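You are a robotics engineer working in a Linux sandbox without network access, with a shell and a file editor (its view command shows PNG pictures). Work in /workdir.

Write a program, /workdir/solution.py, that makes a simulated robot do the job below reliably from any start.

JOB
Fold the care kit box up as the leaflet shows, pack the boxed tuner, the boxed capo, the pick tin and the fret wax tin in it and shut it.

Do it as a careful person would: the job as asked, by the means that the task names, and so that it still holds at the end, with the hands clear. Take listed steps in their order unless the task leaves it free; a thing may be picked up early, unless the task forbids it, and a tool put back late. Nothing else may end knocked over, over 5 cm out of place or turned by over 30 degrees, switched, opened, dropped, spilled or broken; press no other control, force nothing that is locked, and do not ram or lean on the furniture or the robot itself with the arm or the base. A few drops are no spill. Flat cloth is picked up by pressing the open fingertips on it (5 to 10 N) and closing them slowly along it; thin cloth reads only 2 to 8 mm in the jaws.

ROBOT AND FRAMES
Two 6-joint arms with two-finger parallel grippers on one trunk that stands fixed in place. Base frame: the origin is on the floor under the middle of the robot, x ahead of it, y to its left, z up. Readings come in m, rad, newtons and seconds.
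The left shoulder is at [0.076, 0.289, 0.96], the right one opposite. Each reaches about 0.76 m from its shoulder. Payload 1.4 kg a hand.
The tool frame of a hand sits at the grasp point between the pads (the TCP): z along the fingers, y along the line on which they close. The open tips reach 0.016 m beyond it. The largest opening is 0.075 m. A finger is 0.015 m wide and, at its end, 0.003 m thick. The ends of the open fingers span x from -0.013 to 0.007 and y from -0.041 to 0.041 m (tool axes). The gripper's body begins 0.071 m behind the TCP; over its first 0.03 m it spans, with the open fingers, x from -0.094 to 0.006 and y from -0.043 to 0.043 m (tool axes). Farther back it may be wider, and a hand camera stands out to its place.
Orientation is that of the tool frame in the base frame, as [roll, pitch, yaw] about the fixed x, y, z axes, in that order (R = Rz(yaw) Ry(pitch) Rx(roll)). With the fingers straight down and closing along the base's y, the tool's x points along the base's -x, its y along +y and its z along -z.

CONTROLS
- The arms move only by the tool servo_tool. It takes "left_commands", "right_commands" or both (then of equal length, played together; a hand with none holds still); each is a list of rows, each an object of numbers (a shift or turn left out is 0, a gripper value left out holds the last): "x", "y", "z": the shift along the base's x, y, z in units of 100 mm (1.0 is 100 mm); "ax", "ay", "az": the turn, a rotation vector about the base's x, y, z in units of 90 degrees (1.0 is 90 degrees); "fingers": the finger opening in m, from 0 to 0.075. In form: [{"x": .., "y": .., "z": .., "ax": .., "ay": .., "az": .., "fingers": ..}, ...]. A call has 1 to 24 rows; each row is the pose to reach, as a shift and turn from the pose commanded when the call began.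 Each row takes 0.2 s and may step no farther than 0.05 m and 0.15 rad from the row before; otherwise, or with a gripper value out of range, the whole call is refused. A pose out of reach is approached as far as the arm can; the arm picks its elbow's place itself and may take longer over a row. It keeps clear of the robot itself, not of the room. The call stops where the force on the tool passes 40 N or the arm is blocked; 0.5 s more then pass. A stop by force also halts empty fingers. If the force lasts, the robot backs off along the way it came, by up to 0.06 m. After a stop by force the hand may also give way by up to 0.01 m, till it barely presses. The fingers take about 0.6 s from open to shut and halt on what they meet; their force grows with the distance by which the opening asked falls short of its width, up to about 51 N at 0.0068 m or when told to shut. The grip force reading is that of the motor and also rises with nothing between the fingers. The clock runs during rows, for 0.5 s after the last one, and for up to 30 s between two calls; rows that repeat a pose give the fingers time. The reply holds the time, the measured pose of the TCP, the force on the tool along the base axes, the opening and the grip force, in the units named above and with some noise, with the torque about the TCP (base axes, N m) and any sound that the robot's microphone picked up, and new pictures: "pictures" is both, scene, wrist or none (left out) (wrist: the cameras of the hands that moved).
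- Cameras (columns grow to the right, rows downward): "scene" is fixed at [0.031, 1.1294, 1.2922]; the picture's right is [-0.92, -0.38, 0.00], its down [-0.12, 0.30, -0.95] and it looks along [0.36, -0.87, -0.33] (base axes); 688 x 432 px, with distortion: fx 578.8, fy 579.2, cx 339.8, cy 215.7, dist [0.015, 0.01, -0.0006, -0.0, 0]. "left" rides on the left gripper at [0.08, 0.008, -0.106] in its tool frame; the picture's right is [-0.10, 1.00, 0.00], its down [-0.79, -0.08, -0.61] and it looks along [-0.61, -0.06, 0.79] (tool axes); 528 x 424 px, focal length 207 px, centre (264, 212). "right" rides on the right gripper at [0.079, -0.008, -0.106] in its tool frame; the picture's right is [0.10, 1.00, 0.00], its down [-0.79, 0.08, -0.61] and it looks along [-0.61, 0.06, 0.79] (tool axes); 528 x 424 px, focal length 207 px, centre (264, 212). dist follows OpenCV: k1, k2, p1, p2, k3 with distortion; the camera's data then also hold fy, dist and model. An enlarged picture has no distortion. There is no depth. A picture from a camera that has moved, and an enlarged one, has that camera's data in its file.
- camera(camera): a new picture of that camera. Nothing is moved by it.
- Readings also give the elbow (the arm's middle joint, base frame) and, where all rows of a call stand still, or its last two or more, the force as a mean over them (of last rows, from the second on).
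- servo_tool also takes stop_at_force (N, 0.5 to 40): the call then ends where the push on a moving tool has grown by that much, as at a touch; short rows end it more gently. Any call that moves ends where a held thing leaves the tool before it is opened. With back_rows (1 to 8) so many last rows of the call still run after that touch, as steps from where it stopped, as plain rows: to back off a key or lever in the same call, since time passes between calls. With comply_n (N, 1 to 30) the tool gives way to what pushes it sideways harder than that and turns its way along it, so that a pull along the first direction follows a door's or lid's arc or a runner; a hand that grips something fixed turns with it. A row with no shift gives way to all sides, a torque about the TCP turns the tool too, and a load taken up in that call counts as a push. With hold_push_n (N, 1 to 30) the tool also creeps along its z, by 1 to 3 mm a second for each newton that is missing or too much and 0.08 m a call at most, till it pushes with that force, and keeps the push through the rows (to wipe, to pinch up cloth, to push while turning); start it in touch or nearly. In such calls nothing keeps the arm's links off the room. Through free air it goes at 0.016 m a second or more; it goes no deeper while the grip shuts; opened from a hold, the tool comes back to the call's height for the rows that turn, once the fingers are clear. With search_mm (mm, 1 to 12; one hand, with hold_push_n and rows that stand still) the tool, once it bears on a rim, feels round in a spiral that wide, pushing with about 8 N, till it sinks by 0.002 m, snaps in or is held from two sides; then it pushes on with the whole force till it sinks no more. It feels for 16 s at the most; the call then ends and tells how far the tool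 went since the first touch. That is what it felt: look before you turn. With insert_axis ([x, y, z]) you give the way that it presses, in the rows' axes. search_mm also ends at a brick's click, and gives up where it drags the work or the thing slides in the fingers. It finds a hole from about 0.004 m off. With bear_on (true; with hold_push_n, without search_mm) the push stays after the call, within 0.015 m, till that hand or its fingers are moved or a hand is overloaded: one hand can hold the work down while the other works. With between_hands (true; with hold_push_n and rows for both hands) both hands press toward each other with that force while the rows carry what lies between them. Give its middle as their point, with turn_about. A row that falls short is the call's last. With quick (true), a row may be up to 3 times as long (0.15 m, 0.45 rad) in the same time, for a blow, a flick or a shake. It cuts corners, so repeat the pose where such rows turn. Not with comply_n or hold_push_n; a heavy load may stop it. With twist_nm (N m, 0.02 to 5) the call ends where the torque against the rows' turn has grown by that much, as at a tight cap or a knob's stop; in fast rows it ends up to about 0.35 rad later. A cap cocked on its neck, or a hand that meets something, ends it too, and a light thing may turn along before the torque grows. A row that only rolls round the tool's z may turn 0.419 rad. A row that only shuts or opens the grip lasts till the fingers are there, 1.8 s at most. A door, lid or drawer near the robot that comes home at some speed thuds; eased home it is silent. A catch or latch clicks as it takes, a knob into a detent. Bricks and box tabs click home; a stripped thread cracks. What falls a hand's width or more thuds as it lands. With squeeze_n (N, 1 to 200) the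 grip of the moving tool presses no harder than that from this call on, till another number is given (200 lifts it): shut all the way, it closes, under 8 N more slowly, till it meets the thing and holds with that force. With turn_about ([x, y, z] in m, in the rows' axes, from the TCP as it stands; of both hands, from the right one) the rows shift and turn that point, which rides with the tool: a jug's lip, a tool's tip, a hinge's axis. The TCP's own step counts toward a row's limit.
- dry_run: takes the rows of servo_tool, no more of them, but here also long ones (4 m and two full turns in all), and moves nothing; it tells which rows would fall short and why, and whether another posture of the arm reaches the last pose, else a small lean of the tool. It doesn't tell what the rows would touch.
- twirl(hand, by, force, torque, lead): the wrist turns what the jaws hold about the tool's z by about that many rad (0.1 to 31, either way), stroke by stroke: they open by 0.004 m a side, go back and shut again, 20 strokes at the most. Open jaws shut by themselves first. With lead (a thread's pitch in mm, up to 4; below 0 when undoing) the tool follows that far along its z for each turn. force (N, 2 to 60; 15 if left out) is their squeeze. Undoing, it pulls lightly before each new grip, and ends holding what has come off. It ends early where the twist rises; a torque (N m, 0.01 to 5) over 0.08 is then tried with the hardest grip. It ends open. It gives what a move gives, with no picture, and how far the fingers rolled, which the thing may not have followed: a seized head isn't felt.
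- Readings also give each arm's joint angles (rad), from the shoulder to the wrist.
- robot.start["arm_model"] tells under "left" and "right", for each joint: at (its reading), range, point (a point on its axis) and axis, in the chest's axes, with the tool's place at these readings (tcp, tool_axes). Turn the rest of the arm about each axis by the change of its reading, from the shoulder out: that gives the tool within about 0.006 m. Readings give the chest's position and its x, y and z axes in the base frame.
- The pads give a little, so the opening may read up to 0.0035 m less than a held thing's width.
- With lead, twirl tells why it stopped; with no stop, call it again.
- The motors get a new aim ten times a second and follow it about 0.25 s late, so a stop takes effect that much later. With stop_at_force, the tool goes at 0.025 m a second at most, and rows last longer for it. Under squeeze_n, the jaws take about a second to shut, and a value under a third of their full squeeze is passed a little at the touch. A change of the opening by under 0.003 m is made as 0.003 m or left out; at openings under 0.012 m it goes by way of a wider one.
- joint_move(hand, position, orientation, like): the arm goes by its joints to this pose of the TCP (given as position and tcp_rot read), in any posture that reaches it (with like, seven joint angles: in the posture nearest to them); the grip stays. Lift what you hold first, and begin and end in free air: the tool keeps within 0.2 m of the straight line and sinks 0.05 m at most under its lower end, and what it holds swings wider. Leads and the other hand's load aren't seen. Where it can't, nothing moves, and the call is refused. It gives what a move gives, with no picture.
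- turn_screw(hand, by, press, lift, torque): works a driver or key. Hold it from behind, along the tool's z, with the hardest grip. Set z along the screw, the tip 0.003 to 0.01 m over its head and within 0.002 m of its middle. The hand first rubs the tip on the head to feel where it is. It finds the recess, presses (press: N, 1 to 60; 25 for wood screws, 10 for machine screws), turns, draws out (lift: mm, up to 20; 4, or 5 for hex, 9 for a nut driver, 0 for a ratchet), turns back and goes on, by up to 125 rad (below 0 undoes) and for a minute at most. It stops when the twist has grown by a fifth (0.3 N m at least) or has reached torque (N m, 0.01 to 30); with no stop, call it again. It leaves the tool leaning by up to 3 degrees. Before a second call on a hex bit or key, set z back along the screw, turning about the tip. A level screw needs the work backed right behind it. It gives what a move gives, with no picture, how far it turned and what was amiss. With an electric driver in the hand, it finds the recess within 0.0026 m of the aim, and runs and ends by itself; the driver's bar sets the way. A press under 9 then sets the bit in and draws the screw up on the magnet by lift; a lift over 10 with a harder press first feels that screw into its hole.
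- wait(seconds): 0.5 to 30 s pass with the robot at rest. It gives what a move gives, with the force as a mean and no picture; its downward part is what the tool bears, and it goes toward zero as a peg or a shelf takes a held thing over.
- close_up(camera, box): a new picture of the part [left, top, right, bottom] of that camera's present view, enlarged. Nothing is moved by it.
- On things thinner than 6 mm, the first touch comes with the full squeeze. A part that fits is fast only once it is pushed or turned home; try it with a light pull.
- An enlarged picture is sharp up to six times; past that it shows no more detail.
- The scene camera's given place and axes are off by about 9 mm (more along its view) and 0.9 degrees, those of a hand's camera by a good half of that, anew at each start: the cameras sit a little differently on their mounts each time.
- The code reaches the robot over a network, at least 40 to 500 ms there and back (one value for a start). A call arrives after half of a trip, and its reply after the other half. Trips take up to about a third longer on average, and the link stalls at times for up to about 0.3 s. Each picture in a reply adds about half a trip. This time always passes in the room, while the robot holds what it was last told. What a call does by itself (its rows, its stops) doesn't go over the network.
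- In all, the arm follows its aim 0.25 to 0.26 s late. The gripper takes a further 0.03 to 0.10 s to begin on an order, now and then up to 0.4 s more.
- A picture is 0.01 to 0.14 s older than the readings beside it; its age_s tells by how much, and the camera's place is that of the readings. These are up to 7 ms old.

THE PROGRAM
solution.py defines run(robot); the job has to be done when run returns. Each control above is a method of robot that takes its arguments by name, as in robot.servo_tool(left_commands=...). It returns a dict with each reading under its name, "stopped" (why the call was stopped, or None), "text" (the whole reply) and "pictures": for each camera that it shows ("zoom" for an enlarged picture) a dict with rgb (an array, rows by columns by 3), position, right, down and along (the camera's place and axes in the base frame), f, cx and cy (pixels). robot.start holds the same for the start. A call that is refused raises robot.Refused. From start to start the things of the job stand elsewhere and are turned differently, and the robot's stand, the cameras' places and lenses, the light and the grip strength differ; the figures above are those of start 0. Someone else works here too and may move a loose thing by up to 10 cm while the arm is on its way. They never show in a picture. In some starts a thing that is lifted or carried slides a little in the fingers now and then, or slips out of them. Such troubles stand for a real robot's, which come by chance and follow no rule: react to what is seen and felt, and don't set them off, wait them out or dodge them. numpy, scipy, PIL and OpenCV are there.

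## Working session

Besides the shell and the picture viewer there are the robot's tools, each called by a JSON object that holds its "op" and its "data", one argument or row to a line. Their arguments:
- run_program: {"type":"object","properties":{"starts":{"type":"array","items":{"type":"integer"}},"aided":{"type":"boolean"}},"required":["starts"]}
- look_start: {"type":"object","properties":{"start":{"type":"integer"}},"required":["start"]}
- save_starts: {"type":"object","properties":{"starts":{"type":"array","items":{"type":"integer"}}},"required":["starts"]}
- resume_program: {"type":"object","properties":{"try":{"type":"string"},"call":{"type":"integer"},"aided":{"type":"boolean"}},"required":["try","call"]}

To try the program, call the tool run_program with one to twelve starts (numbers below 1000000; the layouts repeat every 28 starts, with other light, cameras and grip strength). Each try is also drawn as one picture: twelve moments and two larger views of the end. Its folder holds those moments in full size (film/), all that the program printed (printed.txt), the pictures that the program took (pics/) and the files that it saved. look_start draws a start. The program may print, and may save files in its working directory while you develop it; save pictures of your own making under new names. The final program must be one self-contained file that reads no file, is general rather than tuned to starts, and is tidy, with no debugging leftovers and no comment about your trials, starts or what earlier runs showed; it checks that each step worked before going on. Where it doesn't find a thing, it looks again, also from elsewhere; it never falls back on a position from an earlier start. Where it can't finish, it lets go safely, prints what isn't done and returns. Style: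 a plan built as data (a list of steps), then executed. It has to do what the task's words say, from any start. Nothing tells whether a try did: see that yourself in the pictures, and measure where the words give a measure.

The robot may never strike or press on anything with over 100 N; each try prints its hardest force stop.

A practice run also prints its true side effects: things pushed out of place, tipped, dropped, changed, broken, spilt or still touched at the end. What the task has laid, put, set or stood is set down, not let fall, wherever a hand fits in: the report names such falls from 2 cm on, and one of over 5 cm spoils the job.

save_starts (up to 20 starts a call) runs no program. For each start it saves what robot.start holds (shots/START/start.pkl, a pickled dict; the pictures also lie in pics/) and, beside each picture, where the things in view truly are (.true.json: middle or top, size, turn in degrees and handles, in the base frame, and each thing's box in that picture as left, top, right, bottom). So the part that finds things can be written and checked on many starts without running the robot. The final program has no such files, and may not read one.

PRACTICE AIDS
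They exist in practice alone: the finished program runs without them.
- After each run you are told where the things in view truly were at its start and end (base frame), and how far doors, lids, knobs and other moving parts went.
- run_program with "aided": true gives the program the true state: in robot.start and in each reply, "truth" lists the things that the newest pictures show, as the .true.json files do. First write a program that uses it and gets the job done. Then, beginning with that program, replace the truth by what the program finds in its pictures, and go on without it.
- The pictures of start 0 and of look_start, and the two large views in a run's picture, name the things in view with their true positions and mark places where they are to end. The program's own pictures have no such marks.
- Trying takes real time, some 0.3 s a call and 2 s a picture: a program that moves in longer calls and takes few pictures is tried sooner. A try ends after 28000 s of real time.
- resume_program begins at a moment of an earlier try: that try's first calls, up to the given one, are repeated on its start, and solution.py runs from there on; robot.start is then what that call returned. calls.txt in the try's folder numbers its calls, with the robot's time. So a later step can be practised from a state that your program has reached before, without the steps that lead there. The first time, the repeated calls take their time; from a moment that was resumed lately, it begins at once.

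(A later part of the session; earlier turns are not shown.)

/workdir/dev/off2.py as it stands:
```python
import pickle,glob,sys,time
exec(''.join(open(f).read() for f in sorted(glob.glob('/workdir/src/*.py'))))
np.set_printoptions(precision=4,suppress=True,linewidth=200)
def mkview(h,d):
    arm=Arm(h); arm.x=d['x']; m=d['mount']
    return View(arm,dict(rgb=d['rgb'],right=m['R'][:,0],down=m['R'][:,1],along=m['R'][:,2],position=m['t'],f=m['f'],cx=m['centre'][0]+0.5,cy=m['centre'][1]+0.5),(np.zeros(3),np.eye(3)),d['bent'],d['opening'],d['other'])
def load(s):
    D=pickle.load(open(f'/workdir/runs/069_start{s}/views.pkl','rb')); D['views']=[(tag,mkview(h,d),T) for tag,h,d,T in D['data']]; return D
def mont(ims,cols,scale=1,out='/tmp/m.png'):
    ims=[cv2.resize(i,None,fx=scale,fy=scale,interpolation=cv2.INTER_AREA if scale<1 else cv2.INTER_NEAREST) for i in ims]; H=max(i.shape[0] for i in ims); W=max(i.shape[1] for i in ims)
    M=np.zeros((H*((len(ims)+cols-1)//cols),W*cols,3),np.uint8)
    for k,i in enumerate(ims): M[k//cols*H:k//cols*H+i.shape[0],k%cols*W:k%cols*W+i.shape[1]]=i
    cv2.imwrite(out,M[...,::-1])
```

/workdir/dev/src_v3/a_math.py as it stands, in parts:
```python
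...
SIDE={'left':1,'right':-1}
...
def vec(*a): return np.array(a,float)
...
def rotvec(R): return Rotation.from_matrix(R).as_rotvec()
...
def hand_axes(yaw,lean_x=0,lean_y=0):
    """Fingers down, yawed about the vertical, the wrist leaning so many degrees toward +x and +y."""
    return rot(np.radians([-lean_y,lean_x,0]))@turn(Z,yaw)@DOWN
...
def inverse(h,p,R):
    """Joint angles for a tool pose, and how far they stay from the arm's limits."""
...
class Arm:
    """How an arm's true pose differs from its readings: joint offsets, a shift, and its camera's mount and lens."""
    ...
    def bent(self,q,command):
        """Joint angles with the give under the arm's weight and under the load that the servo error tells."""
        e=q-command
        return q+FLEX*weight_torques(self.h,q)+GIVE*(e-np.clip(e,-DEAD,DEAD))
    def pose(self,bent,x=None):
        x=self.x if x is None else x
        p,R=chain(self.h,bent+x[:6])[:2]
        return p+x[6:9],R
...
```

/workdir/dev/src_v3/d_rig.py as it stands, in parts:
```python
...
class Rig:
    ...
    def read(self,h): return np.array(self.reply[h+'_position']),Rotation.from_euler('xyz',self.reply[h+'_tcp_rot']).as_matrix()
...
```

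{"op": "run_program", "data": {
  "starts": [1,4,7,8,10,0],
  "aided": true
}}

```text
start 1: the program ran to its end; ended at 1846 s after 706 calls; force stops 0; side effects: none; picture: runs/098_start1/film.png
truly, at the start (base frame, m): care kit box middle [0.377, 0.125, 0.754], turned -176.0 degrees; boxed tuner middle [0.451, 0.469, 0.764], turned 40.0 degrees; care kit box inside top [0.378, 0.123, 0.756], turned -176.0 degrees; boxed capo middle [0.269, 0.436, 0.762], turned -69.0 degrees; pick tin middle [0.527, -0.251, 0.761], turned -15.0 degrees; fret wax tin middle [0.404, -0.301, 0.762], turned -74.0 degrees; care kit box right front ear middle [0.26, 0.22, 0.754], turned to -0.0 degrees (shut 90.0, open 0.0); care kit box wall top middle [0.369, 0.253, 0.754], turned to -0.0 degrees (shut 90.0, open 0.0); care kit box front wall middle [0.371, 0.225, 0.754], turned to -0.0 degrees (shut 90.0, open 0.0); care kit box inner wall middle [0.367, 0.28, 0.754], turned to 0.0 degrees (shut 90.0, open 0.0); care kit box right side middle [0.267, 0.117, 0.754], turned to 0.0 degrees (shut 90.0, open 0.0); care kit box left front ear middle [0.481, 0.235, 0.754], turned to -0.0 degrees (shut 90.0, open 0.0); packing board middle [0.381, 0.078, 0.746], turned -86.0 degrees; care kit box left side middle [0.488, 0.132, 0.754], turned to 0.0 degrees (shut 90.0, open 0.0); care kit box right back ear middle [0.274, 0.017, 0.754], turned to 0.0 degrees (shut 90.0, open 0.0); care kit box back wall middle [0.384, 0.024, 0.754], turned to -0.0 degrees (shut 90.0, open 0.0)
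truly, at the end (base frame, m): care kit box inside top [0.406, 0.029, 0.756], turned -175.0 degrees; teal t-shirt middle [0.558, -0.58, 0.772], its own corners (two of the hem, then the upper outer ends) [[0.479, -0.585, 0.741], [0.551, -0.576, 0.741], [0.608, -0.679, 0.741], [0.503, -0.504, 0.741]], the middle of its top edge [0.642, -0.603, 0.745], 20% lying open; yellow plug middle [0.335, 0.713, 0.747], turned 168.0 degrees; blue plug middle [0.365, 0.713, 0.747], turned 31.0 degrees; yellow plug middle [0.295, 0.713, 0.747], turned 119.0 degrees; care kit box wall top middle [0.399, 0.103, 0.803], turned to 79.6 degrees (shut 90.0, open 0.0); blue plug middle [0.405, 0.713, 0.747], turned 170.0 degrees; care kit box front wall middle [0.399, 0.107, 0.779], turned to 89.5 degrees (shut 90.0, open 0.0); green plug middle [0.435, 0.713, 0.747], turned 130.0 degrees; care kit box inner wall middle [0.399, 0.1, 0.78], turned to 99.4 degrees (shut 90.0, open 0.0); care kit box lid flap middle [0.4, 0.095, 0.776], turned to 84.7 degrees (shut 90.0, open 0.0); green plug middle [0.475, 0.713, 0.747], turned 166.0 degrees; white plug middle [0.505, 0.721, 0.745], turned 121.0 degrees; packing board middle [0.381, 0.078, 0.746], turned -86.0 degrees; care kit box right back ear middle [0.353, -0.048, 0.779], turned to 89.7 degrees (shut 90.0, open 0.0); care kit box back wall middle [0.413, -0.047, 0.779], turned to 87.6 degrees (shut 90.0, open 0.0)
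truly, parts that move: care kit box right front ear turns from 90 (shut) to 0 (open) degrees: -0 at the start, -1.3 to 141.5 on the way, 89.6 at the end; care kit box wall top turns from 90 (shut) to 0 (open) degrees: -0 at the start, -0 to 80.3 on the way, 79.6 at the end; care kit box front wall turns from 90 (shut) to 0 (open) degrees: -0 at the start, -1.1 to 90.5 on the way, 89.5 at the end; care kit box inner wall turns from 90 (shut) to 0 (open) degrees: 0 at the start, -0.2 to 129.4 on the way, 99.4 at the end; care kit box right side turns from 90 (shut) to 0 (open) degrees: 0 at the start, 0 to 133.6 on the way, 89.6 at the end; care kit box left front ear turns from 90 (shut) to 0 (open) degrees: -0 at the start, -1.4 to 139.8 on the way, 89.6 at the end; care kit box left side turns from 90 (shut) to 0 (open) degrees: 0 at the start, 0 to 134.6 on the way, 88.7 at the end; care kit box right back ear turns from 90 (shut) to 0 (open) degrees: 0 at the start, -0.1 to 141.3 on the way, 89.7 at the end
steps 33 calls 702 1098s ['start the inner wall x2', 'start the near side x2', 'start the far side x2', 'fold the far back ear in x2']

start 4: the program ran to its end; ended at 1782 s after 737 calls; force stops 0; side effects: none; picture: runs/098_start4/film.png
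truly, at the start (base frame, m): care kit box middle [0.508, 0.005, 0.754], turned -179.0 degrees; boxed tuner middle [0.541, 0.225, 0.764], turned 91.0 degrees; care kit box inside top [0.508, 0.003, 0.756], turned -179.0 degrees; boxed capo middle [0.375, 0.206, 0.762], turned -156.0 degrees; pick tin middle [0.473, -0.445, 0.757], turned -27.0 degrees; fret wax tin middle [0.572, -0.45, 0.756], turned 114.0 degrees; care kit box right lid wing middle [0.41, -0.196, 0.754], turned to 0.0 degrees (shut 90.0, open 0.0); care kit box right back ear middle [0.399, -0.097, 0.754], turned to 0.0 degrees (shut 90.0, open 0.0); care kit box right front ear middle [0.397, 0.106, 0.754], turned to -0.0 degrees (shut 90.0, open 0.0); care kit box right side middle [0.398, 0.004, 0.754], turned to 0.0 degrees (shut 90.0, open 0.0); care kit box lid middle [0.51, -0.192, 0.754], turned to 0.0 degrees (shut 90.0, open 0.0); care kit box back wall middle [0.509, -0.096, 0.754], turned to -0.0 degrees (shut 90.0, open 0.0); care kit box lid flap middle [0.511, -0.282, 0.754], turned to 0.0 degrees (shut 90.0, open 0.0); packing board middle [0.509, -0.042, 0.746], turned -89.0 degrees; care kit box front wall middle [0.507, 0.106, 0.754], turned to -0.0 degrees (shut 90.0, open 0.0); care kit box wall top middle [0.507, 0.133, 0.754], turned to 0.0 degrees (shut 90.0, open 0.0)
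truly, at the end (base frame, m): care kit box middle [0.43, 0.027, 0.754], turned 177.0 degrees; care kit box right front ear middle [0.377, 0.104, 0.779], turned to 89.6 degrees (shut 90.0, open 0.0); care kit box wall top middle [0.434, 0.101, 0.803], turned to 79.6 degrees (shut 90.0, open 0.0); care kit box front wall middle [0.434, 0.104, 0.779], turned to 89.5 degrees (shut 90.0, open 0.0); care kit box inner wall middle [0.434, 0.097, 0.78], turned to 99.4 degrees (shut 90.0, open 0.0); care kit box lid flap middle [0.434, 0.092, 0.776], turned to 84.7 degrees (shut 90.0, open 0.0); care kit box back wall middle [0.426, -0.05, 0.779], turned to 87.6 degrees (shut 90.0, open 0.0); care kit box right side middle [0.344, 0.032, 0.779], turned to 89.7 degrees (shut 90.0, open 0.0); care kit box right lid wing middle [0.349, 0.027, 0.781], turned to 93.1 degrees (shut 90.0, open 0.0); care kit box lid middle [0.43, 0.02, 0.799], turned to 95.0 degrees (shut 90.0, open 0.0)
truly, parts that move: care kit box right lid wing turns from 90 (shut) to 0 (open) degrees: 0 at the start, 0 to 158.8 on the way, 93.1 at the end; care kit box right back ear turns from 90 (shut) to 0 (open) degrees: 0 at the start, -0.2 to 137.2 on the way, 89.7 at the end; care kit box right front ear turns from 90 (shut) to 0 (open) degrees: -0 at the start, -1.8 to 133.1 on the way, 89.6 at the end; care kit box right side turns from 90 (shut) to 0 (open) degrees: 0 at the start, 0 to 133.8 on the way, 89.7 at the end; care kit box lid turns from 90 (shut) to 0 (open) degrees: 0 at the start, -0.3 to 95 on the way, 95 at the end; care kit box back wall turns from 90 (shut) to 0 (open) degrees: -0 at the start, -1.4 to 90.5 on the way, 87.6 at the end; care kit box lid flap turns from 90 (shut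) to 0 (open) degrees: 0 at the start, 0 to 107.1 on the way, 84.7 at the end; care kit box front wall turns from 90 (shut) to 0 (open) degrees: -0 at the start, -0.7 to 90.6 on the way, 89.5 at the end
clear the way: stopped in row 8 (left hand): the held thing left the tool; the commanded pose is now the measured one
steps 33 calls 733 1123s ['clear the way x2', 'start the inner wall x3', 'start the near side x2', 'fold the far back ear in x2']

start 7: the program ran to its end; ended at 1970 s after 758 calls; force stops 0; side effects: none; picture: runs/098_start7/film.png
truly, at the start (base frame, m): care kit box middle [0.481, 0.061, 0.754], turned -180.0 degrees; boxed tuner middle [0.593, 0.363, 0.764], turned 142.0 degrees; care kit box inside top [0.481, 0.059, 0.756], turned -180.0 degrees; boxed capo middle [0.369, 0.361, 0.762], turned 16.0 degrees; pick tin middle [0.595, -0.301, 0.761], turned -121.0 degrees; fret wax tin middle [0.357, -0.326, 0.762], turned 81.0 degrees; care kit box right lid wing middle [0.383, -0.139, 0.754], turned to 0.0 degrees (shut 90.0, open 0.0); care kit box right back ear middle [0.372, -0.04, 0.754], turned to 0.0 degrees (shut 90.0, open 0.0); care kit box lid middle [0.483, -0.136, 0.754], turned to 0.0 degrees (shut 90.0, open 0.0); care kit box back wall middle [0.482, -0.04, 0.754], turned to -0.0 degrees (shut 90.0, open 0.0); care kit box right side middle [0.371, 0.06, 0.754], turned to 0.0 degrees (shut 90.0, open 0.0); care kit box lid flap middle [0.483, -0.227, 0.754], turned to 0.0 degrees (shut 90.0, open 0.0); red plug middle [0.325, 0.663, 0.747], turned 13.0 degrees; packing board middle [0.482, 0.014, 0.746], turned -90.0 degrees; red plug middle [0.365, 0.663, 0.747], turned 171.0 degrees; yellow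 plug middle [0.395, 0.663, 0.747], turned 119.0 degrees
truly, at the end (base frame, m): care kit box middle [0.419, 0.027, 0.754], turned 177.0 degrees; care kit box wall top middle [0.422, 0.1, 0.803], turned to 82.0 degrees (shut 90.0, open 0.0); care kit box right front ear middle [0.364, 0.103, 0.779], turned to 89.6 degrees (shut 90.0, open 0.0); care kit box front wall middle [0.422, 0.103, 0.779], turned to 89.5 degrees (shut 90.0, open 0.0); care kit box inner wall middle [0.422, 0.096, 0.78], turned to 97.1 degrees (shut 90.0, open 0.0); care kit box lid flap middle [0.422, 0.092, 0.778], turned to 85.2 degrees (shut 90.0, open 0.0); care kit box back wall middle [0.415, -0.051, 0.779], turned to 87.5 degrees (shut 90.0, open 0.0); teal t-shirt middle [0.658, -0.631, 0.772], its own corners (two of the hem, then the upper outer ends) [[0.579, -0.635, 0.741], [0.651, -0.627, 0.741], [0.707, -0.729, 0.741], [0.603, -0.554, 0.741]], the middle of its top edge [0.742, -0.653, 0.745], 20% lying open; care kit box right side middle [0.332, 0.031, 0.779], turned to 89.6 degrees (shut 90.0, open 0.0); care kit box right lid wing middle [0.337, 0.026, 0.782], turned to 92.6 degrees (shut 90.0, open 0.0); care kit box lid middle [0.418, 0.02, 0.8], turned to 94.5 degrees (shut 90.0, open 0.0)
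truly, parts that move: care kit box right lid wing turns from 90 (shut) to 0 (open) degrees: 0 at the start, 0 to 157.9 on the way, 92.6 at the end; care kit box right back ear turns from 90 (shut) to 0 (open) degrees: 0 at the start, 0 to 140.6 on the way, 89.6 at the end; care kit box lid turns from 90 (shut) to 0 (open) degrees: 0 at the start, -1.5 to 94.5 on the way, 94.5 at the end; care kit box back wall turns from 90 (shut) to 0 (open) degrees: -0 at the start, -0.6 to 90.5 on the way, 87.5 at the end; care kit box right side turns from 90 (shut) to 0 (open) degrees: 0 at the start, 0 to 131.4 on the way, 89.6 at the end; care kit box lid flap turns from 90 (shut) to 0 (open) degrees: 0 at the start, 0 to 106.7 on the way, 85.2 at the end; care kit box right front ear turns from 90 (shut) to 0 (open) degrees: -0 at the start, -1 to 136.8 on the way, 89.6 at the end; care kit box front wall turns from 90 (shut) to 0 (open) degrees: -0 at the start, -0.5 to 92.6 on the way, 89.5 at the end
steps 33 calls 754 1216s ['start the inner wall x2', 'start the near side x2', 'start the far side x2', 'fold the far back ear in x2', 'roll the front wall over x2', 'start the near wing x2']

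start 8: the program ran to its end; ended at 1323 s after 580 calls; force stops 3, the hardest at 49 N; side effects: none; picture: runs/098_start8/film.png
truly, at the start (base frame, m): care kit box middle [0.363, 0.07, 0.754], turned -180.0 degrees; boxed tuner middle [0.394, 0.38, 0.764], turned 10.0 degrees; care kit box inside top [0.363, 0.069, 0.756], turned -180.0 degrees; boxed capo middle [0.293, 0.299, 0.762], turned 104.0 degrees; pick tin middle [0.47, -0.313, 0.761], turned -131.0 degrees; fret wax tin middle [0.283, -0.338, 0.762], turned -48.0 degrees; care kit box right front ear middle [0.252, 0.172, 0.754], turned to -0.0 degrees (shut 90.0, open 0.0); care kit box front wall middle [0.362, 0.171, 0.754], turned to -0.0 degrees (shut 90.0, open 0.0); care kit box right side middle [0.252, 0.07, 0.754], turned to 0.0 degrees (shut 90.0, open 0.0); care kit box wall top middle [0.362, 0.199, 0.754], turned to -0.0 degrees (shut 90.0, open 0.0); care kit box right lid wing middle [0.264, -0.13, 0.754], turned to 0.0 degrees (shut 90.0, open 0.0); care kit box right back ear middle [0.253, -0.031, 0.754], turned to 0.0 degrees (shut 90.0, open 0.0); care kit box inner wall middle [0.362, 0.225, 0.754], turned to 0.0 degrees (shut 90.0, open 0.0); packing board middle [0.363, 0.024, 0.746], turned -90.0 degrees; care kit box lid middle [0.364, -0.126, 0.754], turned to 0.0 degrees (shut 90.0, open 0.0); care kit box back wall middle [0.364, -0.03, 0.754], turned to -0.0 degrees (shut 90.0, open 0.0)
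truly, at the end (base frame, m): care kit box middle [0.363, -0.029, 0.754], turned -178.0 degrees; boxed tuner middle [0.394, 0.379, 0.764], turned 10.0 degrees; care kit box inside top [0.363, -0.031, 0.756], turned -178.0 degrees; boxed capo middle [0.28, 0.359, 0.762], turned -151.0 degrees; pick tin middle [0.399, -0.42, 0.748], turned -160.0 degrees; fret wax tin middle [0.316, -0.419, 0.749], turned -63.0 degrees; care kit box inner wall middle [0.36, 0.074, 0.815], turned to 71.8 degrees (shut 90.0, open 0.0); care kit box right front ear middle [0.299, 0.043, 0.783], turned to 88.6 degrees (shut 90.0, open 0.0); care kit box front wall middle [0.36, 0.064, 0.772], turned to 46.3 degrees (shut 90.0, open 0.0); care kit box wall top middle [0.36, 0.083, 0.792], turned to 1.2 degrees (shut 90.0, open 0.0); packing board middle [0.363, 0.023, 0.746], turned -90.0 degrees; care kit box left front ear middle [0.42, 0.048, 0.78], turned to 86.1 degrees (shut 90.0, open 0.0); care kit box right side middle [0.272, -0.032, 0.778], turned to 80.1 degrees (shut 90.0, open 0.0); care kit box left side middle [0.451, -0.026, 0.779], turned to 86.5 degrees (shut 90.0, open 0.0); care kit box right back ear middle [0.301, -0.108, 0.783], turned to 81.2 degrees (shut 90.0, open 0.0); care kit box left back ear middle [0.426, -0.102, 0.78], turned to 86.1 degrees (shut 90.0, open 0.0)
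truly, parts that move: care kit box right front ear turns from 90 (shut) to 0 (open) degrees: -0 at the start, -1.5 to 150.3 on the way, 88.6 at the end; care kit box front wall turns from 90 (shut) to 0 (open) degrees: -0 at the start, -0.3 to 81.7 on the way, 46.3 at the end; care kit box right side turns from 90 (shut) to 0 (open) degrees: 0 at the start, 0 to 135.1 on the way, 80.1 at the end; care kit box wall top turns from 90 (shut) to 0 (open) degrees: -0 at the start, -0.4 to 12.2 on the way, 1.2 at the end; care kit box right lid wing turns from 90 (shut) to 0 (open) degrees: 0 at the start, 0 to 0.3 on the way, 0.2 at the end; care kit box right back ear turns from 90 (shut) to 0 (open) degrees: 0 at the start, -1.5 to 139 on the way, 81.2 at the end; care kit box inner wall turns from 90 (shut) to 0 (open) degrees: 0 at the start, 0 to 119.5 on the way, 71.8 at the end; care kit box lid turns from 90 (shut) to 0 (open) degrees: 0 at the start, -0.1 to 0.1 on the way, -0 at the end
start the far side: stopped in row 4 (left hand): the force on the tool passed its limit at 48 N (the readings are from after the stop); the commanded pose is now the measured one
start the far side: stopped in row 4 (left hand): the force on the tool passed its limit at 49 N (the readings are from after the stop); the commanded pose is now the measured one
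fold the far front ear in: the box is not where it was
roll the front wall over: stopped in row 11 (left hand): the force on the tool passed its limit at 40 N (the readings are from after the stop); the commanded pose is now the measured one
roll the front wall over: the left hand cannot reach [0.371 0.012 0.875]
roll the front wall over: an arm fell short of its path
FAILED 16 roll the front wall over
steps 16 calls 578 763s ['start the inner wall x2', 'start the near side x2', 'start the far side x4', 'fold the far front ear in x2', 'roll the front wall over x4']
let go an arm fell short of its path

start 10: the program ran to its end; ended at 1578 s after 683 calls; force stops 0; side effects: none; picture: runs/098_start10/film.png
truly, at the start (base frame, m): care kit box middle [0.423, 0.015, 0.754], turned -178.0 degrees; boxed tuner middle [0.451, 0.339, 0.764], turned 111.0 degrees; care kit box inside top [0.423, 0.014, 0.756], turned -178.0 degrees; boxed capo middle [0.307, 0.292, 0.762], turned -53.0 degrees; pick tin middle [0.38, -0.401, 0.761], turned 11.0 degrees; fret wax tin middle [0.298, -0.387, 0.762], turned -26.0 degrees; care kit box right front ear middle [0.309, 0.114, 0.754], turned to -0.0 degrees (shut 90.0, open 0.0); care kit box right lid wing middle [0.329, -0.187, 0.754], turned to 0.0 degrees (shut 90.0, open 0.0); care kit box lid middle [0.429, -0.181, 0.754], turned to 0.0 degrees (shut 90.0, open 0.0); care kit box right back ear middle [0.316, -0.088, 0.754], turned to 0.0 degrees (shut 90.0, open 0.0); care kit box wall top middle [0.419, 0.143, 0.754], turned to -0.0 degrees (shut 90.0, open 0.0); care kit box inner wall middle [0.418, 0.17, 0.754], turned to 0.0 degrees (shut 90.0, open 0.0); care kit box front wall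 middle [0.42, 0.116, 0.754], turned to -0.0 degrees (shut 90.0, open 0.0); care kit box back wall middle [0.426, -0.085, 0.754], turned to -0.0 degrees (shut 90.0, open 0.0); care kit box lid flap middle [0.432, -0.272, 0.754], turned to 0.0 degrees (shut 90.0, open 0.0); care kit box right side middle [0.313, 0.012, 0.754], turned to 0.0 degrees (shut 90.0, open 0.0)
truly, at the end (base frame, m): care kit box middle [0.423, 0.02, 0.754], turned 178.0 degrees; yellow plug middle [0.345, 0.613, 0.747], turned 119.0 degrees; yellow plug middle [0.385, 0.613, 0.747], turned 168.0 degrees; blue plug middle [0.415, 0.613, 0.747], turned 31.0 degrees; blue plug middle [0.455, 0.613, 0.747], turned 170.0 degrees; care kit box wall top middle [0.426, 0.093, 0.803], turned to 80.0 degrees (shut 90.0, open 0.0); yellow lead middle [0.365, 0.718, 0.743]; care kit box front wall middle [0.426, 0.096, 0.779], turned to 89.5 degrees (shut 90.0, open 0.0); blue lead middle [0.435, 0.717, 0.743]; care kit box inner wall middle [0.426, 0.089, 0.78], turned to 99.0 degrees (shut 90.0, open 0.0); care kit box lid flap middle [0.426, 0.085, 0.778], turned to 85.3 degrees (shut 90.0, open 0.0); green lead middle [0.506, 0.718, 0.743]; teal t-shirt middle [0.608, -0.681, 0.772], its own corners (two of the hem, then the upper outer ends) [[0.529, -0.685, 0.741], [0.601, -0.677, 0.741], [0.657, -0.779, 0.741], [0.553, -0.604, 0.741]], the middle of its top edge [0.692, -0.703, 0.745], 20% lying open; care kit box right back ear middle [0.36, -0.051, 0.779], turned to 89.7 degrees (shut 90.0, open 0.0); care kit box back wall middle [0.42, -0.058, 0.779], turned to 87.5 degrees (shut 90.0, open 0.0); care kit box right side middle [0.337, 0.023, 0.779], turned to 89.6 degrees (shut 90.0,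 open 0.0)
truly, parts that move: care kit box right front ear turns from 90 (shut) to 0 (open) degrees: -0 at the start, -1.1 to 140.7 on the way, 89.6 at the end; care kit box right lid wing turns from 90 (shut) to 0 (open) degrees: 0 at the start, 0 to 157.4 on the way, 92.7 at the end; care kit box lid turns from 90 (shut) to 0 (open) degrees: 0 at the start, -1.4 to 94.4 on the way, 94.4 at the end; care kit box right back ear turns from 90 (shut) to 0 (open) degrees: 0 at the start, -0.5 to 139.3 on the way, 89.7 at the end; care kit box wall top turns from 90 (shut) to 0 (open) degrees: -0 at the start, -0 to 80.8 on the way, 80 at the end; care kit box inner wall turns from 90 (shut) to 0 (open) degrees: 0 at the start, 0 to 128.5 on the way, 99 at the end; care kit box front wall turns from 90 (shut) to 0 (open) degrees: -0 at the start, -0.5 to 92.1 on the way, 89.5 at the end; care kit box back wall turns from 90 (shut) to 0 (open) degrees: -0 at the start, -0.6 to 90.5 on the way, 87.5 at the end
pack the pick tin: the pick tin is not between the fingers
steps 33 calls 678 1033s ['start the inner wall x2', 'fold the far back ear in x2', 'pack the pick tin x2']

start 0: the program ran to its end; ended at 1780 s after 738 calls; force stops 0; side effects: none; picture: runs/098_start0/film.png
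truly, at the start (base frame, m): care kit box middle [0.486, 0.025, 0.754], turned 180.0 degrees; boxed tuner middle [0.57, 0.332, 0.764], turned 77.0 degrees; care kit box inside top [0.486, 0.024, 0.756], turned 180.0 degrees; boxed capo middle [0.363, 0.245, 0.762], turned -86.0 degrees; pick tin middle [0.498, -0.367, 0.761], turned -17.0 degrees; fret wax tin middle [0.383, -0.44, 0.749], turned 115.0 degrees; care kit box right front ear middle [0.376, 0.128, 0.754], turned to -0.0 degrees (shut 90.0, open 0.0); care kit box right side middle [0.375, 0.026, 0.754], turned to 0.0 degrees (shut 90.0, open 0.0); care kit box front wall middle [0.486, 0.126, 0.754], turned to -0.0 degrees (shut 90.0, open 0.0); care kit box right lid wing middle [0.385, -0.174, 0.754], turned to 0.0 degrees (shut 90.0, open 0.0); care kit box right back ear middle [0.375, -0.075, 0.754], turned to 0.0 degrees (shut 90.0, open 0.0); care kit box wall top middle [0.486, 0.154, 0.754], turned to -0.0 degrees (shut 90.0, open 0.0); care kit box inner wall middle [0.486, 0.18, 0.754], turned to 0.0 degrees (shut 90.0, open 0.0); packing board middle [0.486, -0.021, 0.746], turned -90.0 degrees; care kit box lid middle [0.486, -0.171, 0.754], turned to 0.0 degrees (shut 90.0, open 0.0); care kit box back wall middle [0.486, -0.075, 0.754], turned to -0.0 degrees (shut 90.0, open 0.0)
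truly, at the end (base frame, m): care kit box middle [0.42, 0.092, 0.754], turned 175.0 degrees; boxed tuner middle [0.385, 0.122, 0.767], turned 175.0 degrees; care kit box inside top [0.42, 0.091, 0.756], turned 175.0 degrees; boxed capo middle [0.457, 0.117, 0.765], turned -5.0 degrees; pick tin middle [0.382, 0.056, 0.764], turned 88.0 degrees; fret wax tin middle [0.381, -0.443, 0.749], turned 115.0 degrees; care kit box lid flap middle [0.402, -0.126, 0.898], turned to 58.6 degrees (shut 90.0, open 0.0); care kit box wall top middle [0.426, 0.166, 0.803], turned to 85.4 degrees (shut 90.0, open 0.0); care kit box front wall middle [0.426, 0.169, 0.779], turned to 89.4 degrees (shut 90.0, open 0.0); care kit box inner wall middle [0.425, 0.162, 0.779], turned to 93.7 degrees (shut 90.0, open 0.0); blue plug middle [0.505, 0.613, 0.747], turned 170.0 degrees; green plug middle [0.535, 0.613, 0.747], turned 130.0 degrees; care kit box right side middle [0.333, 0.099, 0.779], turned to 88.9 degrees (shut 90.0, open 0.0); care kit box lid middle [0.407, -0.075, 0.832], turned to -0.3 degrees (shut 90.0, open 0.0); green plug middle [0.575, 0.613, 0.747], turned 166.0 degrees; care kit box right lid wing middle [0.325, -0.059, 0.848], turned to 89.6 degrees (shut 90.0, open 0.0)
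truly, parts that move: care kit box right front ear turns from 90 (shut) to 0 (open) degrees: -0 at the start, -1.5 to 136.6 on the way, 89.6 at the end; care kit box right side turns from 90 (shut) to 0 (open) degrees: 0 at the start, 0 to 135 on the way, 88.9 at the end; care kit box front wall turns from 90 (shut) to 0 (open) degrees: -0 at the start, -1.1 to 90.6 on the way, 89.4 at the end; care kit box right lid wing turns from 90 (shut) to 0 (open) degrees: 0 at the start, 0 to 150.8 on the way, 89.6 at the end; care kit box right back ear turns from 90 (shut) to 0 (open) degrees: 0 at the start, -1.5 to 145 on the way, 85.3 at the end; care kit box wall top turns from 90 (shut) to 0 (open) degrees: -0 at the start, -1.6 to 87.4 on the way, 85.4 at the end; care kit box inner wall turns from 90 (shut) to 0 (open) degrees: 0 at the start, -0.2 to 128.2 on the way, 93.7 at the end; care kit box lid turns from 90 (shut) to 0 (open) degrees: 0 at the start, -0.6 to 10.1 on the way, -0.3 at the end
pack the fret wax tin: the right hand has no clear way
pack the fret wax tin: the right hand has no clear way
pack the fret wax tin: the right hand has no clear way
pack the fret wax tin: the right hand has no clear way
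pack the fret wax tin: the right hand has no clear way
pack the fret wax tin: the right hand has no clear way
pack the fret wax tin: the right hand has no clear way
FAILED 30 pack the fret wax tin
steps 30 calls 731 1106s ['start the inner wall x2', 'start the near side x2', 'fold the lid flap up x2', 'pack the fret wax tin x7']
```

View /workdir/runs/098_start1/film.png

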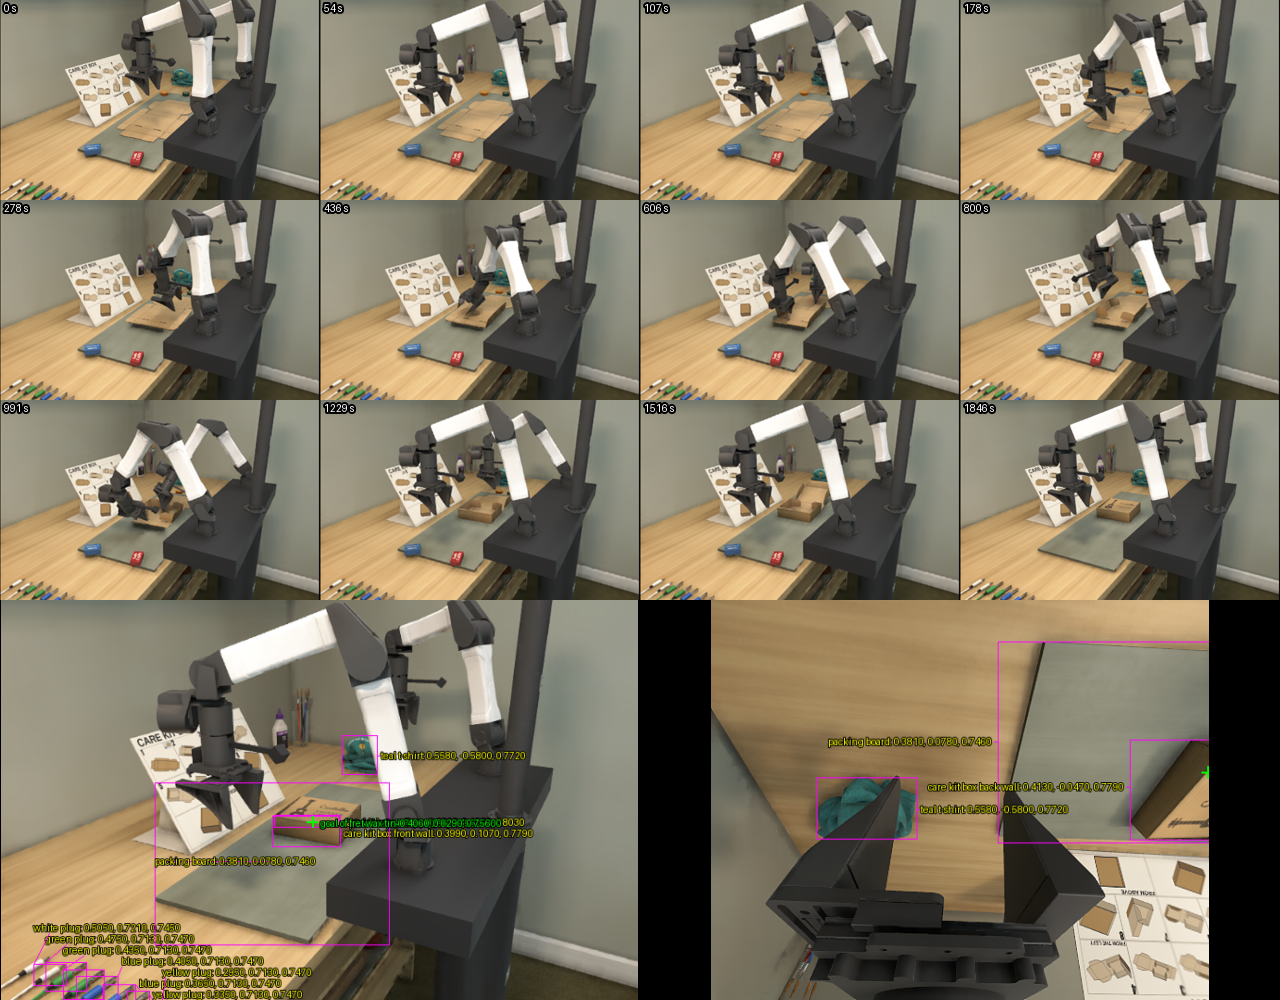

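```bash
cd /workdir; ./sm 098_start8 | cut -c1-1800; ./sm 098_start0 | cut -c1-1200
```

```text
== 098_start8 |0: . |1: s s s s |2: s s s s s s |3: . |4: I=15/17 I=29/32 |5: N=14/16 N=27/29 |6: N=83/80 |7: |8: <TROUBLE 187 Trouble('stopped in row 4 (left hand): the force on the tool passed its limit at 48 N (the reading> F=-2/2 F=5/13!@219 <TROUBLE 231 Trouble('stopped in row 4 (left hand): the force on the tool passed its limit at 49 N (the reading> F=8/13,N=72/79!@243 F=24/29,N=70/79!@264 |9: [6,-6,-1]F=85/86,FF=0/-10,FB=0/-10,N=73/79!@309 |10: <312 confirm FAILED [6, -6, -1]> <TROUBLE 312 Trouble('the box is not where it was')> FF=0/-10,FB=0/-10,N=72/79!@320 F=72/73,FF=90/86,FB=0/-10!@336 |11: FB=0/-10,N=75/74,NF=90/89!@353 |12: F=70/72,FB=87/87 |13: N=74/73,NB=82/82 |14: F=89/86 |15: N=80/80 |16: <TROUBLE 416 Trouble('stopped in row 11 (left hand): the force on the tool passed its limit at 40 N (the readin> W=-0/0,I=24/31 W=16/13,I=22/37,NF=87/81!@493 <f 533 l False want [-20.  48.  33.] is [-23.  50.  42.] [ 2. -3. 33.]> W=42/41,I=75/67 <f 576 l False want [-20.  48.  33.] is [-24.  50.  40.] [ 3. -2. 30.]> <TROUBLE 576 Trouble('the left hand cannot reach [0.371 0.012 0.875]')> <>> 578 left hand out of reach, approached as far as the arm can row 2 (row 2: joint 4 at its end (1 is at the > <>> 580 left hand out of reach, approached as far as the arm can row 1 (row 1: joint 4 at its end (1 is at the >
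== 098_start0 |0: . |1: s s s s |2: s s |3: . |4: I=6/9 I=21/22 |5: N=11/13 N=24/25 |6: N=83/80 |7: . |8: F=18/20 |9: F=75/78 |10: [5,0,0]F=67/68,FF=88/84!@207 |11: N=78/74,NF=83/81 |12: F=66/67,FB=83/85 |13: N=74/73,NB=85/86 |14: [5,0,0]F=77/78!@267 |15: N=83/80 |16: <>> 341 heard click, click> <f 341 l False want [37. 73. 49.] is [38. 70. 43.] [ -5. -12.  35.]> W=90/89,I=99/93 |17: . |18: NW=19/21 |19: NW=92/90 |20: . |21: FW=24/26 |22: FW=89/92 |23: LF=23/24 |24: LF=51/55 [2,-7,-1]LF=68/59!@538 |25: B=16/17,LF=65/59!@555 |26: B=41/41 |27: s s |28: s s s |29: s s |30: s <TROUBLE 624 Trouble('the right hand has no clear way')> . s <TROUBLE 642 Trouble('the right hand has no clear way')> . s <TROUBLE 658 Trouble('the right hand has no clear way')> . s <TROUBLE 674 Trouble('the right hand has no clear way')> . s <TROUBLE 693 Trouble('the right hand has no clear way')> . s <TROUBLE 712 Trouble('the right hand has no clear way')> . s <TROUBLE 731 Trouble('the right hand has no clear way')>
```

```bash
cd /workdir && sed -n '/^8 start/,/TROUBLE 187/p' runs/098_start8/log.txt | cut -c1-120; sed -n '/^4 start/,/measure/p' runs/098_start8/log.txt | cut -c1-100 | sed -n '6,14p'; python3 - <<'P'
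import pickle,zlib,numpy as np,glob
np.set_printoptions(precision=1,suppress=True,linewidth=200)
for d in sorted(glob.glob('/workdir/runs/098*')):
    m=pickle.loads(zlib.decompress(open(d+'/mark_2.z','rb').read())); print(d[-7:],m['job']['off']*[1000,1000,1])
    for h,a in m['arms'].items(): x=a['x']; print('   ',h[0],np.degrees(x[:6]),x[6:9]*1000,x[9:12]*1000,np.degrees(x[12:15]),round(x[15]*100,1))
P
sed -n '/^def align/,/^def find_good/p' src/c_see.py
```

```text
8 start the far side call 176 238s
    # 177 servo l24 [488, 70, 828] F[3, -2, 1] o75  
    # 178 servo l1 [487, 71, 827] F[0, -1, 0] o75  
    # 179 servo l2 [488, 72, 829] F[3, -2, 0] o75  
  179 confirm [4.9, -0.4, 1.0] [4, 0, 0]
    # 180 servo l6 [490, 72, 779] F[1, 0, 1] o75  
    # 181 servo l2 [491, 73, 778] F[1, -1, 1] o75  
  181 confirm [3.0, -0.4, -1.1] [7, 0, -1]
    # 182 servo l2 [493, 72, 773] F[-8, 3, 1] o75  
    # 183 servo l2 [495, 70, 773] F[-9, 4, 1] o75  
    # 184 servo l6 [492, 72, 767] F[-2, 0, 21] o75  
    # 185 servo l2 [490, 73, 764] F[-3, 0, 27] o75  
    # 186 servo l4 [488, 73, 765] F[5, -2, 27] o67  
    # 187 servo l14 [502, 65, 780] F[-6, 2, 0] o71 stopped in row 4 (left hand): the force on the tool passed its limit 
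  TROUBLE 187 Trouble('stopped in row 4 (left hand): the force on the tool passed its limit at 48 N (the readings are fr
    # 88 servo l2 [350, 190, 781] F[4, -1, -2] o69  
  88 confirm [0.7, -1.7, -0.2] [-1, -2, -1]
    # 89 servo l2 [352, 187, 778] F[0, 1, 1] o69  
    # 90 servo l2 [351, 188, 777] F[-4, 2, 1] o69  
    # 91 servo l6 [350, 188, 772] F[4, 0, 18] o69  
    # 92 servo l2 [349, 189, 771] F[2, 1, 25] o69  
    # 93 servo l2 [348, 190, 770] F[2, -1, 28] o69  
    # 94 servo l4 [347, 187, 770] F[2, 5, 28] o62  
    # 95 servo l18 [352, 176, 794] F[5, 1, 20] o45  
_start0 [ 0.6 -1.4  0.2]
    l [ 0.  -0.4 -0.6  2.6  0.8  2. ] [12.6 -3.3  0.6] [-0.4 -4.8 -0.4] [-0.1 -0.1 -0.3] 0.4
    r [ 0.1 -1.3 -0.6  0.6  1.3 -3. ] [ 3.1  3.3 -4.2] [-3.6 -0.  -5. ] [ 0.5  0.3 -0. ] 0.3
_start1 [ 5.  -2.8 -0.6]
    l [-0.1 -1.7  0.7 -0.7 -2.  -2.4] [ 8.3 -2.8 -1.3] [ 4.5 -5.8  0.2] [-0.3  0.2 -0. ] 0.6
    r [-0.1 -0.8 -0.2  0.8  1.4 -2.7] [ 7.3  2.8 -0.5] [-1.2  4.5  5.7] [ 0.   0.1 -0.1] 0.4
start10 [-8.8  5.6  0.7]
    l [-0.1 -0.6  0.3  4.6  1.9  1.2] [12.8 -1.1 -2. ] [-3.4 -7.6 -4.2] [-0.1  0.  -0.2] 0.3
    r [ 0.  -0.9  0.2  1.3 -0.5  3.3] [ 2.9  1.1 -1.7] [ 0.  -0.2 -4.7] [-0.4  0.6 -0.1] 0.5
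_start4 [-11.9   1.5   0.4]
    l [-0.2  0.4 -1.   5.8  0.2  1.8] [9.6 0.5 1. ] [ 6.5 -3.2  0.4] [ 0.2 -0.1  0.2] 0.6
    r [-0.2 -0.3 -0.3  3.7 -1.5 -3. ] [ 6.5 -0.5  0.2] [-3.9 -1.2  1.6] [ 0.3 -0.  -0.3] 0.5
_start7 [-2.7  5.5  0.5]
    l [-0.4 -1.4  0.3  1.6  0.9 -2.6] [ 5.6 -3.9 -3.7] [-0.6 -2.7  0.9] [0.  0.7 0.1] 0.6
    r [-0.4  0.2 -1.1  3.3 -1.1 -1.6] [10.6  3.8  0.8] [ 1.9 -6.5 -5.4] [-0.3 -0.2 -0.6] 0.5
_start8 [21.1  4.1  1.1]
    l [ 0.3 -2.   0.3 -5.8  3.5  5. ] [-5.9 -1.7 -1.6] [-10.5   2.6   6.4] [-0.2  0.2  0. ] 0.9
    r [ 0.1 -0.6 -0.3 -0.2  0.3 -0.6] [21.9  1.7 -0.6] [-5.5 -1.7  0.2] [-0.2  0.4  0.1] 0.5
def align(view,frames):
    """Finds the flat blank's edges in a picture whose aim may be some degrees off; None where too few show."""
    start=view.camera(); hidden=view.hidden(10); edges=card_edges(start,frames,hidden)
    if len(edges.uv)<25: return None
    room=placed(frames,edges.names,edges.points); soft=cv2.GaussianBlur(view.warmth,(0,0),2.5); steps=np.arange(-8,9)
    def score(x):
        uv=start.moved(x).pixels(room)[None]
        return np.clip(sample(soft,uv-5*edges.normals)-sample(soft,uv+5*edges.normals),-0.3,0.3).mean()
    x=max((np.r_[0,0,0,start.R@np.radians(w)] for w in corners(steps,steps,steps[::2]*0.7)),key=score)
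    for reach in(14,10,7,5,3,3):
        edges=card_edges(start.moved(x),frames,hidden); found=edges.matched(view,reach)
        if len(found.uv)<20: return None
        x,r,_=solve(lambda y:found.misses(start.moved(y),frames),x,np.r_[[0.015]*3,[0.07]*3],reach/3)
    found=found.only(np.abs(r)<1.2)
    return found if len(found.uv)>max(20,0.5*len(edges.uv)) else None
def calibrate(arms,shots,place):
    """Fits both arms' errors and the flat blank's place (x, y, yaw) to the shots (view, card edges, finger edges)."""
    def residuals(x):
        R,t=turn(Z,x[34]),vec(x[32],x[33],BOARD_Z+HALF); out=[]
        for view,edges,fingers in shots:
            own=x[:16] if view.arm.h=='left' else x[16:32]
            out+=[misses(view.camera(own),edges.points@R.T+t,edges.uv,edges.normals)*0.4,misses(view.on_tool(own),*fingers)]
        return np.concatenate(out)
    x=np.r_[arms['left'].x,arms['right'].x,place]; prior=np.r_[Arm.PRIOR,Arm.PRIOR,place]
    for scale in(30,8,2,1): x,r,_=solve(residuals,x,np.r_[Arm.SIGMA,Arm.SIGMA,0.05,0.05,10],scale,prior,2)
    arms['left'].x,arms['right'].x=x[:16],x[16:32]
    for arm in arms.values():
        arm.board_tint=np.median(np.concatenate([sample(view.tint,(edges.uv+7*edges.normals)[None])[0] for view,edges,_ in shots if view.arm is arm]),0)
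    return x[32:],np.median(np.abs(r))
def find_good(good,view,board,hidden):
```

```bash
cd /workdir && ls shots | tr '\n' ' '; cat > /tmp/a.py <<'E'
exec(open('/workdir/dev/off2.py').read())
import zlib
np.set_printoptions(precision=0)
for d in sorted(glob.glob('/workdir/runs/098*')+glob.glob('/workdir/runs/089_start[25]')):
    m=pickle.loads(zlib.decompress(open(d+'/mark_2.z','rb').read())); off=np.r_[m['job']['off'][:2],0]; s=int(d.split('start')[1]); S=pickle.load(open(f'/workdir/shots/{s}/start.pkl','rb'))
    for h,a in m['arms'].items():
        arm=Arm(h); arm.x=a['x']; out=[]
        p=np.array(S[h+'_position']); R=Rotation.from_euler('xyz',S[h+'_tcp_rot']).as_matrix()
        for P in(p,vec(0.4,0.03,0.77),vec(0.45,0.3*SIDE[h],0.77)):
            q=inverse(h,P,R)[0]; pp,RR=arm.pose(arm.bent(q,q)); out.append((pp-off-P)*1000)
        print(s,h[0],(p*1000),*out,np.degrees(rotvec(RR@R.T)))
E
python3 /tmp/a.py
```

```text
0 1 10 11 12 13 2 3 4 5 6 7 8 9 2 l [ 266.   59. 1013.] [ 2.  0. -0.] [ 1.  1. -2.] [-2. -1. -1.] [0. 1. 1.]
2 r [ 346. -189.  966.] [ 1. -2. -0.] [ 2. -4. -0.] [ 2. -1. -0.] [1. 0. 1.]
5 l [359. 301. 967.] [ 4. -1. -2.] [ 4.  2. -1.] [ 5. -1. -1.] [-1.  1. -1.]
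5 r [324. -87. 967.] [ 0.  8. -1.] [-1.  9. -3.] [-1.  2. -1.] [-2. -3. -2.]
0 l [322.  88. 966.] [5. 4. 1.] [ 4.  5. -1.] [ 1. -1.  1.] [1. 3. 2.]
0 r [ 303. -140. 1010.] [ 2. -2. -0.] [ 5. -0. -1.] [ 4. -1.  0.] [-1. -0.  3.]
1 l [311. 246. 966.] [ 1. -3. -0.] [ 0. -2.  2.] [ 3. -3.  1.] [-2. -1. -2.]
1 r [ 292. -404.  964.] [-3.  1.  1.] [ 2. -4. -3.] [-2. -1. -0.] [-1.  1.  3.]
10 l [305. 136. 966.] [ 5.  9. -1.] [ 5. 11. -3.] [-2. -2. -0.] [2. 5. 1.]
10 r [ 352. -178.  966.] [ 4. -3. -1.] [ 5. -7. -3.] [ 4. -0. -1.] [ 0.  2. -3.]
4 l [267.  56. 966.] [ 8. 14.  2.] [ 3. 14. -1.] [-2. -0.  1.] [0. 6. 2.]
4 r [ 348. -185.  966.] [ 2. -7.  2.] [  3. -15.  -2.] [ 1. -2.  0.] [2. 4. 3.]
7 l [247. 480. 965.] [ -2. -11.  -1.] [ 5.  2. -1.] [-0. -2. -0.] [ 1.  2. -2.]
7 r [ 315. -110.  966.] [ 4. -8.  2.] [  3. -12.  -3.] [ 1. -3. -1.] [1. 4. 1.]
8 l [ 300.  143. 1007.] [ -4. -12.  -1.] [ -2. -17.   0.] [-2. -2.  1.] [ 3. -7.  5.]
8 r [ 255.  -96. 1023.] [ 2. -3. -1.] [ 1. -4. -4.] [ 1. -3. -2.] [-0. -0.  1.]
```

```bash
cd /workdir && ls -d runs/069* | tr '\n' ' '; cat > /tmp/a.py <<'E'
exec(open('/workdir/dev/off2.py').read())
import zlib
from scipy.optimize import least_squares
np.set_printoptions(precision=1)
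A=[]
for d in sorted(glob.glob('/workdir/runs/098*')+glob.glob('/workdir/runs/089_start[25]')):
    m=pickle.loads(zlib.decompress(open(d+'/mark_2.z','rb').read())); off=np.r_[m['job']['off'][:2],0]
    for h,a in m['arms'].items(): arm=Arm(h); arm.x=a['x']; A.append((arm,off))
def errs(v):
    out=[]
    for arm,off in A:
        s=SIDE[arm.h]; P=v[:3]*[1,s,1]; q=inverse(arm.h,P,hand_axes(s*v[3],v[4]))[0]; out.append((arm.pose(arm.bent(q,q))[0]-off-P)*1000*[1,s,1])
    return np.array(out)
r=least_squares(lambda v:np.r_[(errs(v)-errs(v).mean(0)).ravel(),v[3:]/20],[0.45,0.3,0.8,0,0],x_scale=[.01,.01,.01,3,3]); print(r.x*[1000,1000,1000,1,1],errs(r.x).mean(0),errs(r.x).std(0))
for v in([0.45,0.3,0.77,0,0],[0.4,0.3,0.85,0,0],[0.35,0.3,0.95,0,0],[0.4,0.25,0.8,0,0]): e=errs(np.array(v,float)); print(v,e.mean(0),e.std(0))
X=np.array([a.x for a,_ in A]); print(np.degrees(X[:,:6]).mean(0),np.degrees(X[:,:6]).std(0),X[:,9:12].std(0)*1000,np.degrees(X[:,12:15]).std(0))
E
python3 /tmp/a.py; ls dev
```

```text
runs/069_start11 runs/069_start13 runs/069_start2 runs/069_start3 runs/069_start4 runs/069_start9 [383.9 274.1 812.8  21.6  -2.6] [0.7 0.  0.2] [2.  1.8 1. ]
[0.45, 0.3, 0.77, 0, 0] [ 0.6 -0.2 -0.2] [2.2 1.8 1. ]
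[0.4, 0.3, 0.85, 0, 0] [ 0.7 -0.3  0.2] [2.2 1.8 1.1]
[0.35, 0.3, 0.95, 0, 0] [ 0.6 -0.3  0.4] [2.3 1.8 1.6]
[0.4, 0.25, 0.8, 0, 0] [1.1 0.5 0.3] [1.9 2.4 1. ]
[-0.1 -0.8 -0.1  1.   0.3 -0.1] [0.2 0.6 0.5 2.7 1.4 2.4] [4.4 3.2 3.6] [0.3 0.3 0.2]
bench.py
bench_spot.py
bench_trace.py
cal1.py
cal2.py
cal3.py
dbg.py
e1.py
e10.py
e11.py
e12.py
e13.py
e2.py
e20.py
e21.py
e22.py
e23.py
e24.py
e25.py
e26.py
e27.py
e28.py
e29.py
e3.py
e30.py
e31.py
e32.py
e33.py
e34.py
e4.py
e40.py
e5.py
e6.py
e7.py
e8.py
e9.py
exp.py
f_fold.py
f_fold_v1.py
fake.py
geo.py
geo2.py
kin.py
lib0.py
lib1.py
mock.py
off.py
off2.py
src_v1
src_v2
src_v3
sub.py
vis0.py
x_plan.py
x_pry.py
```

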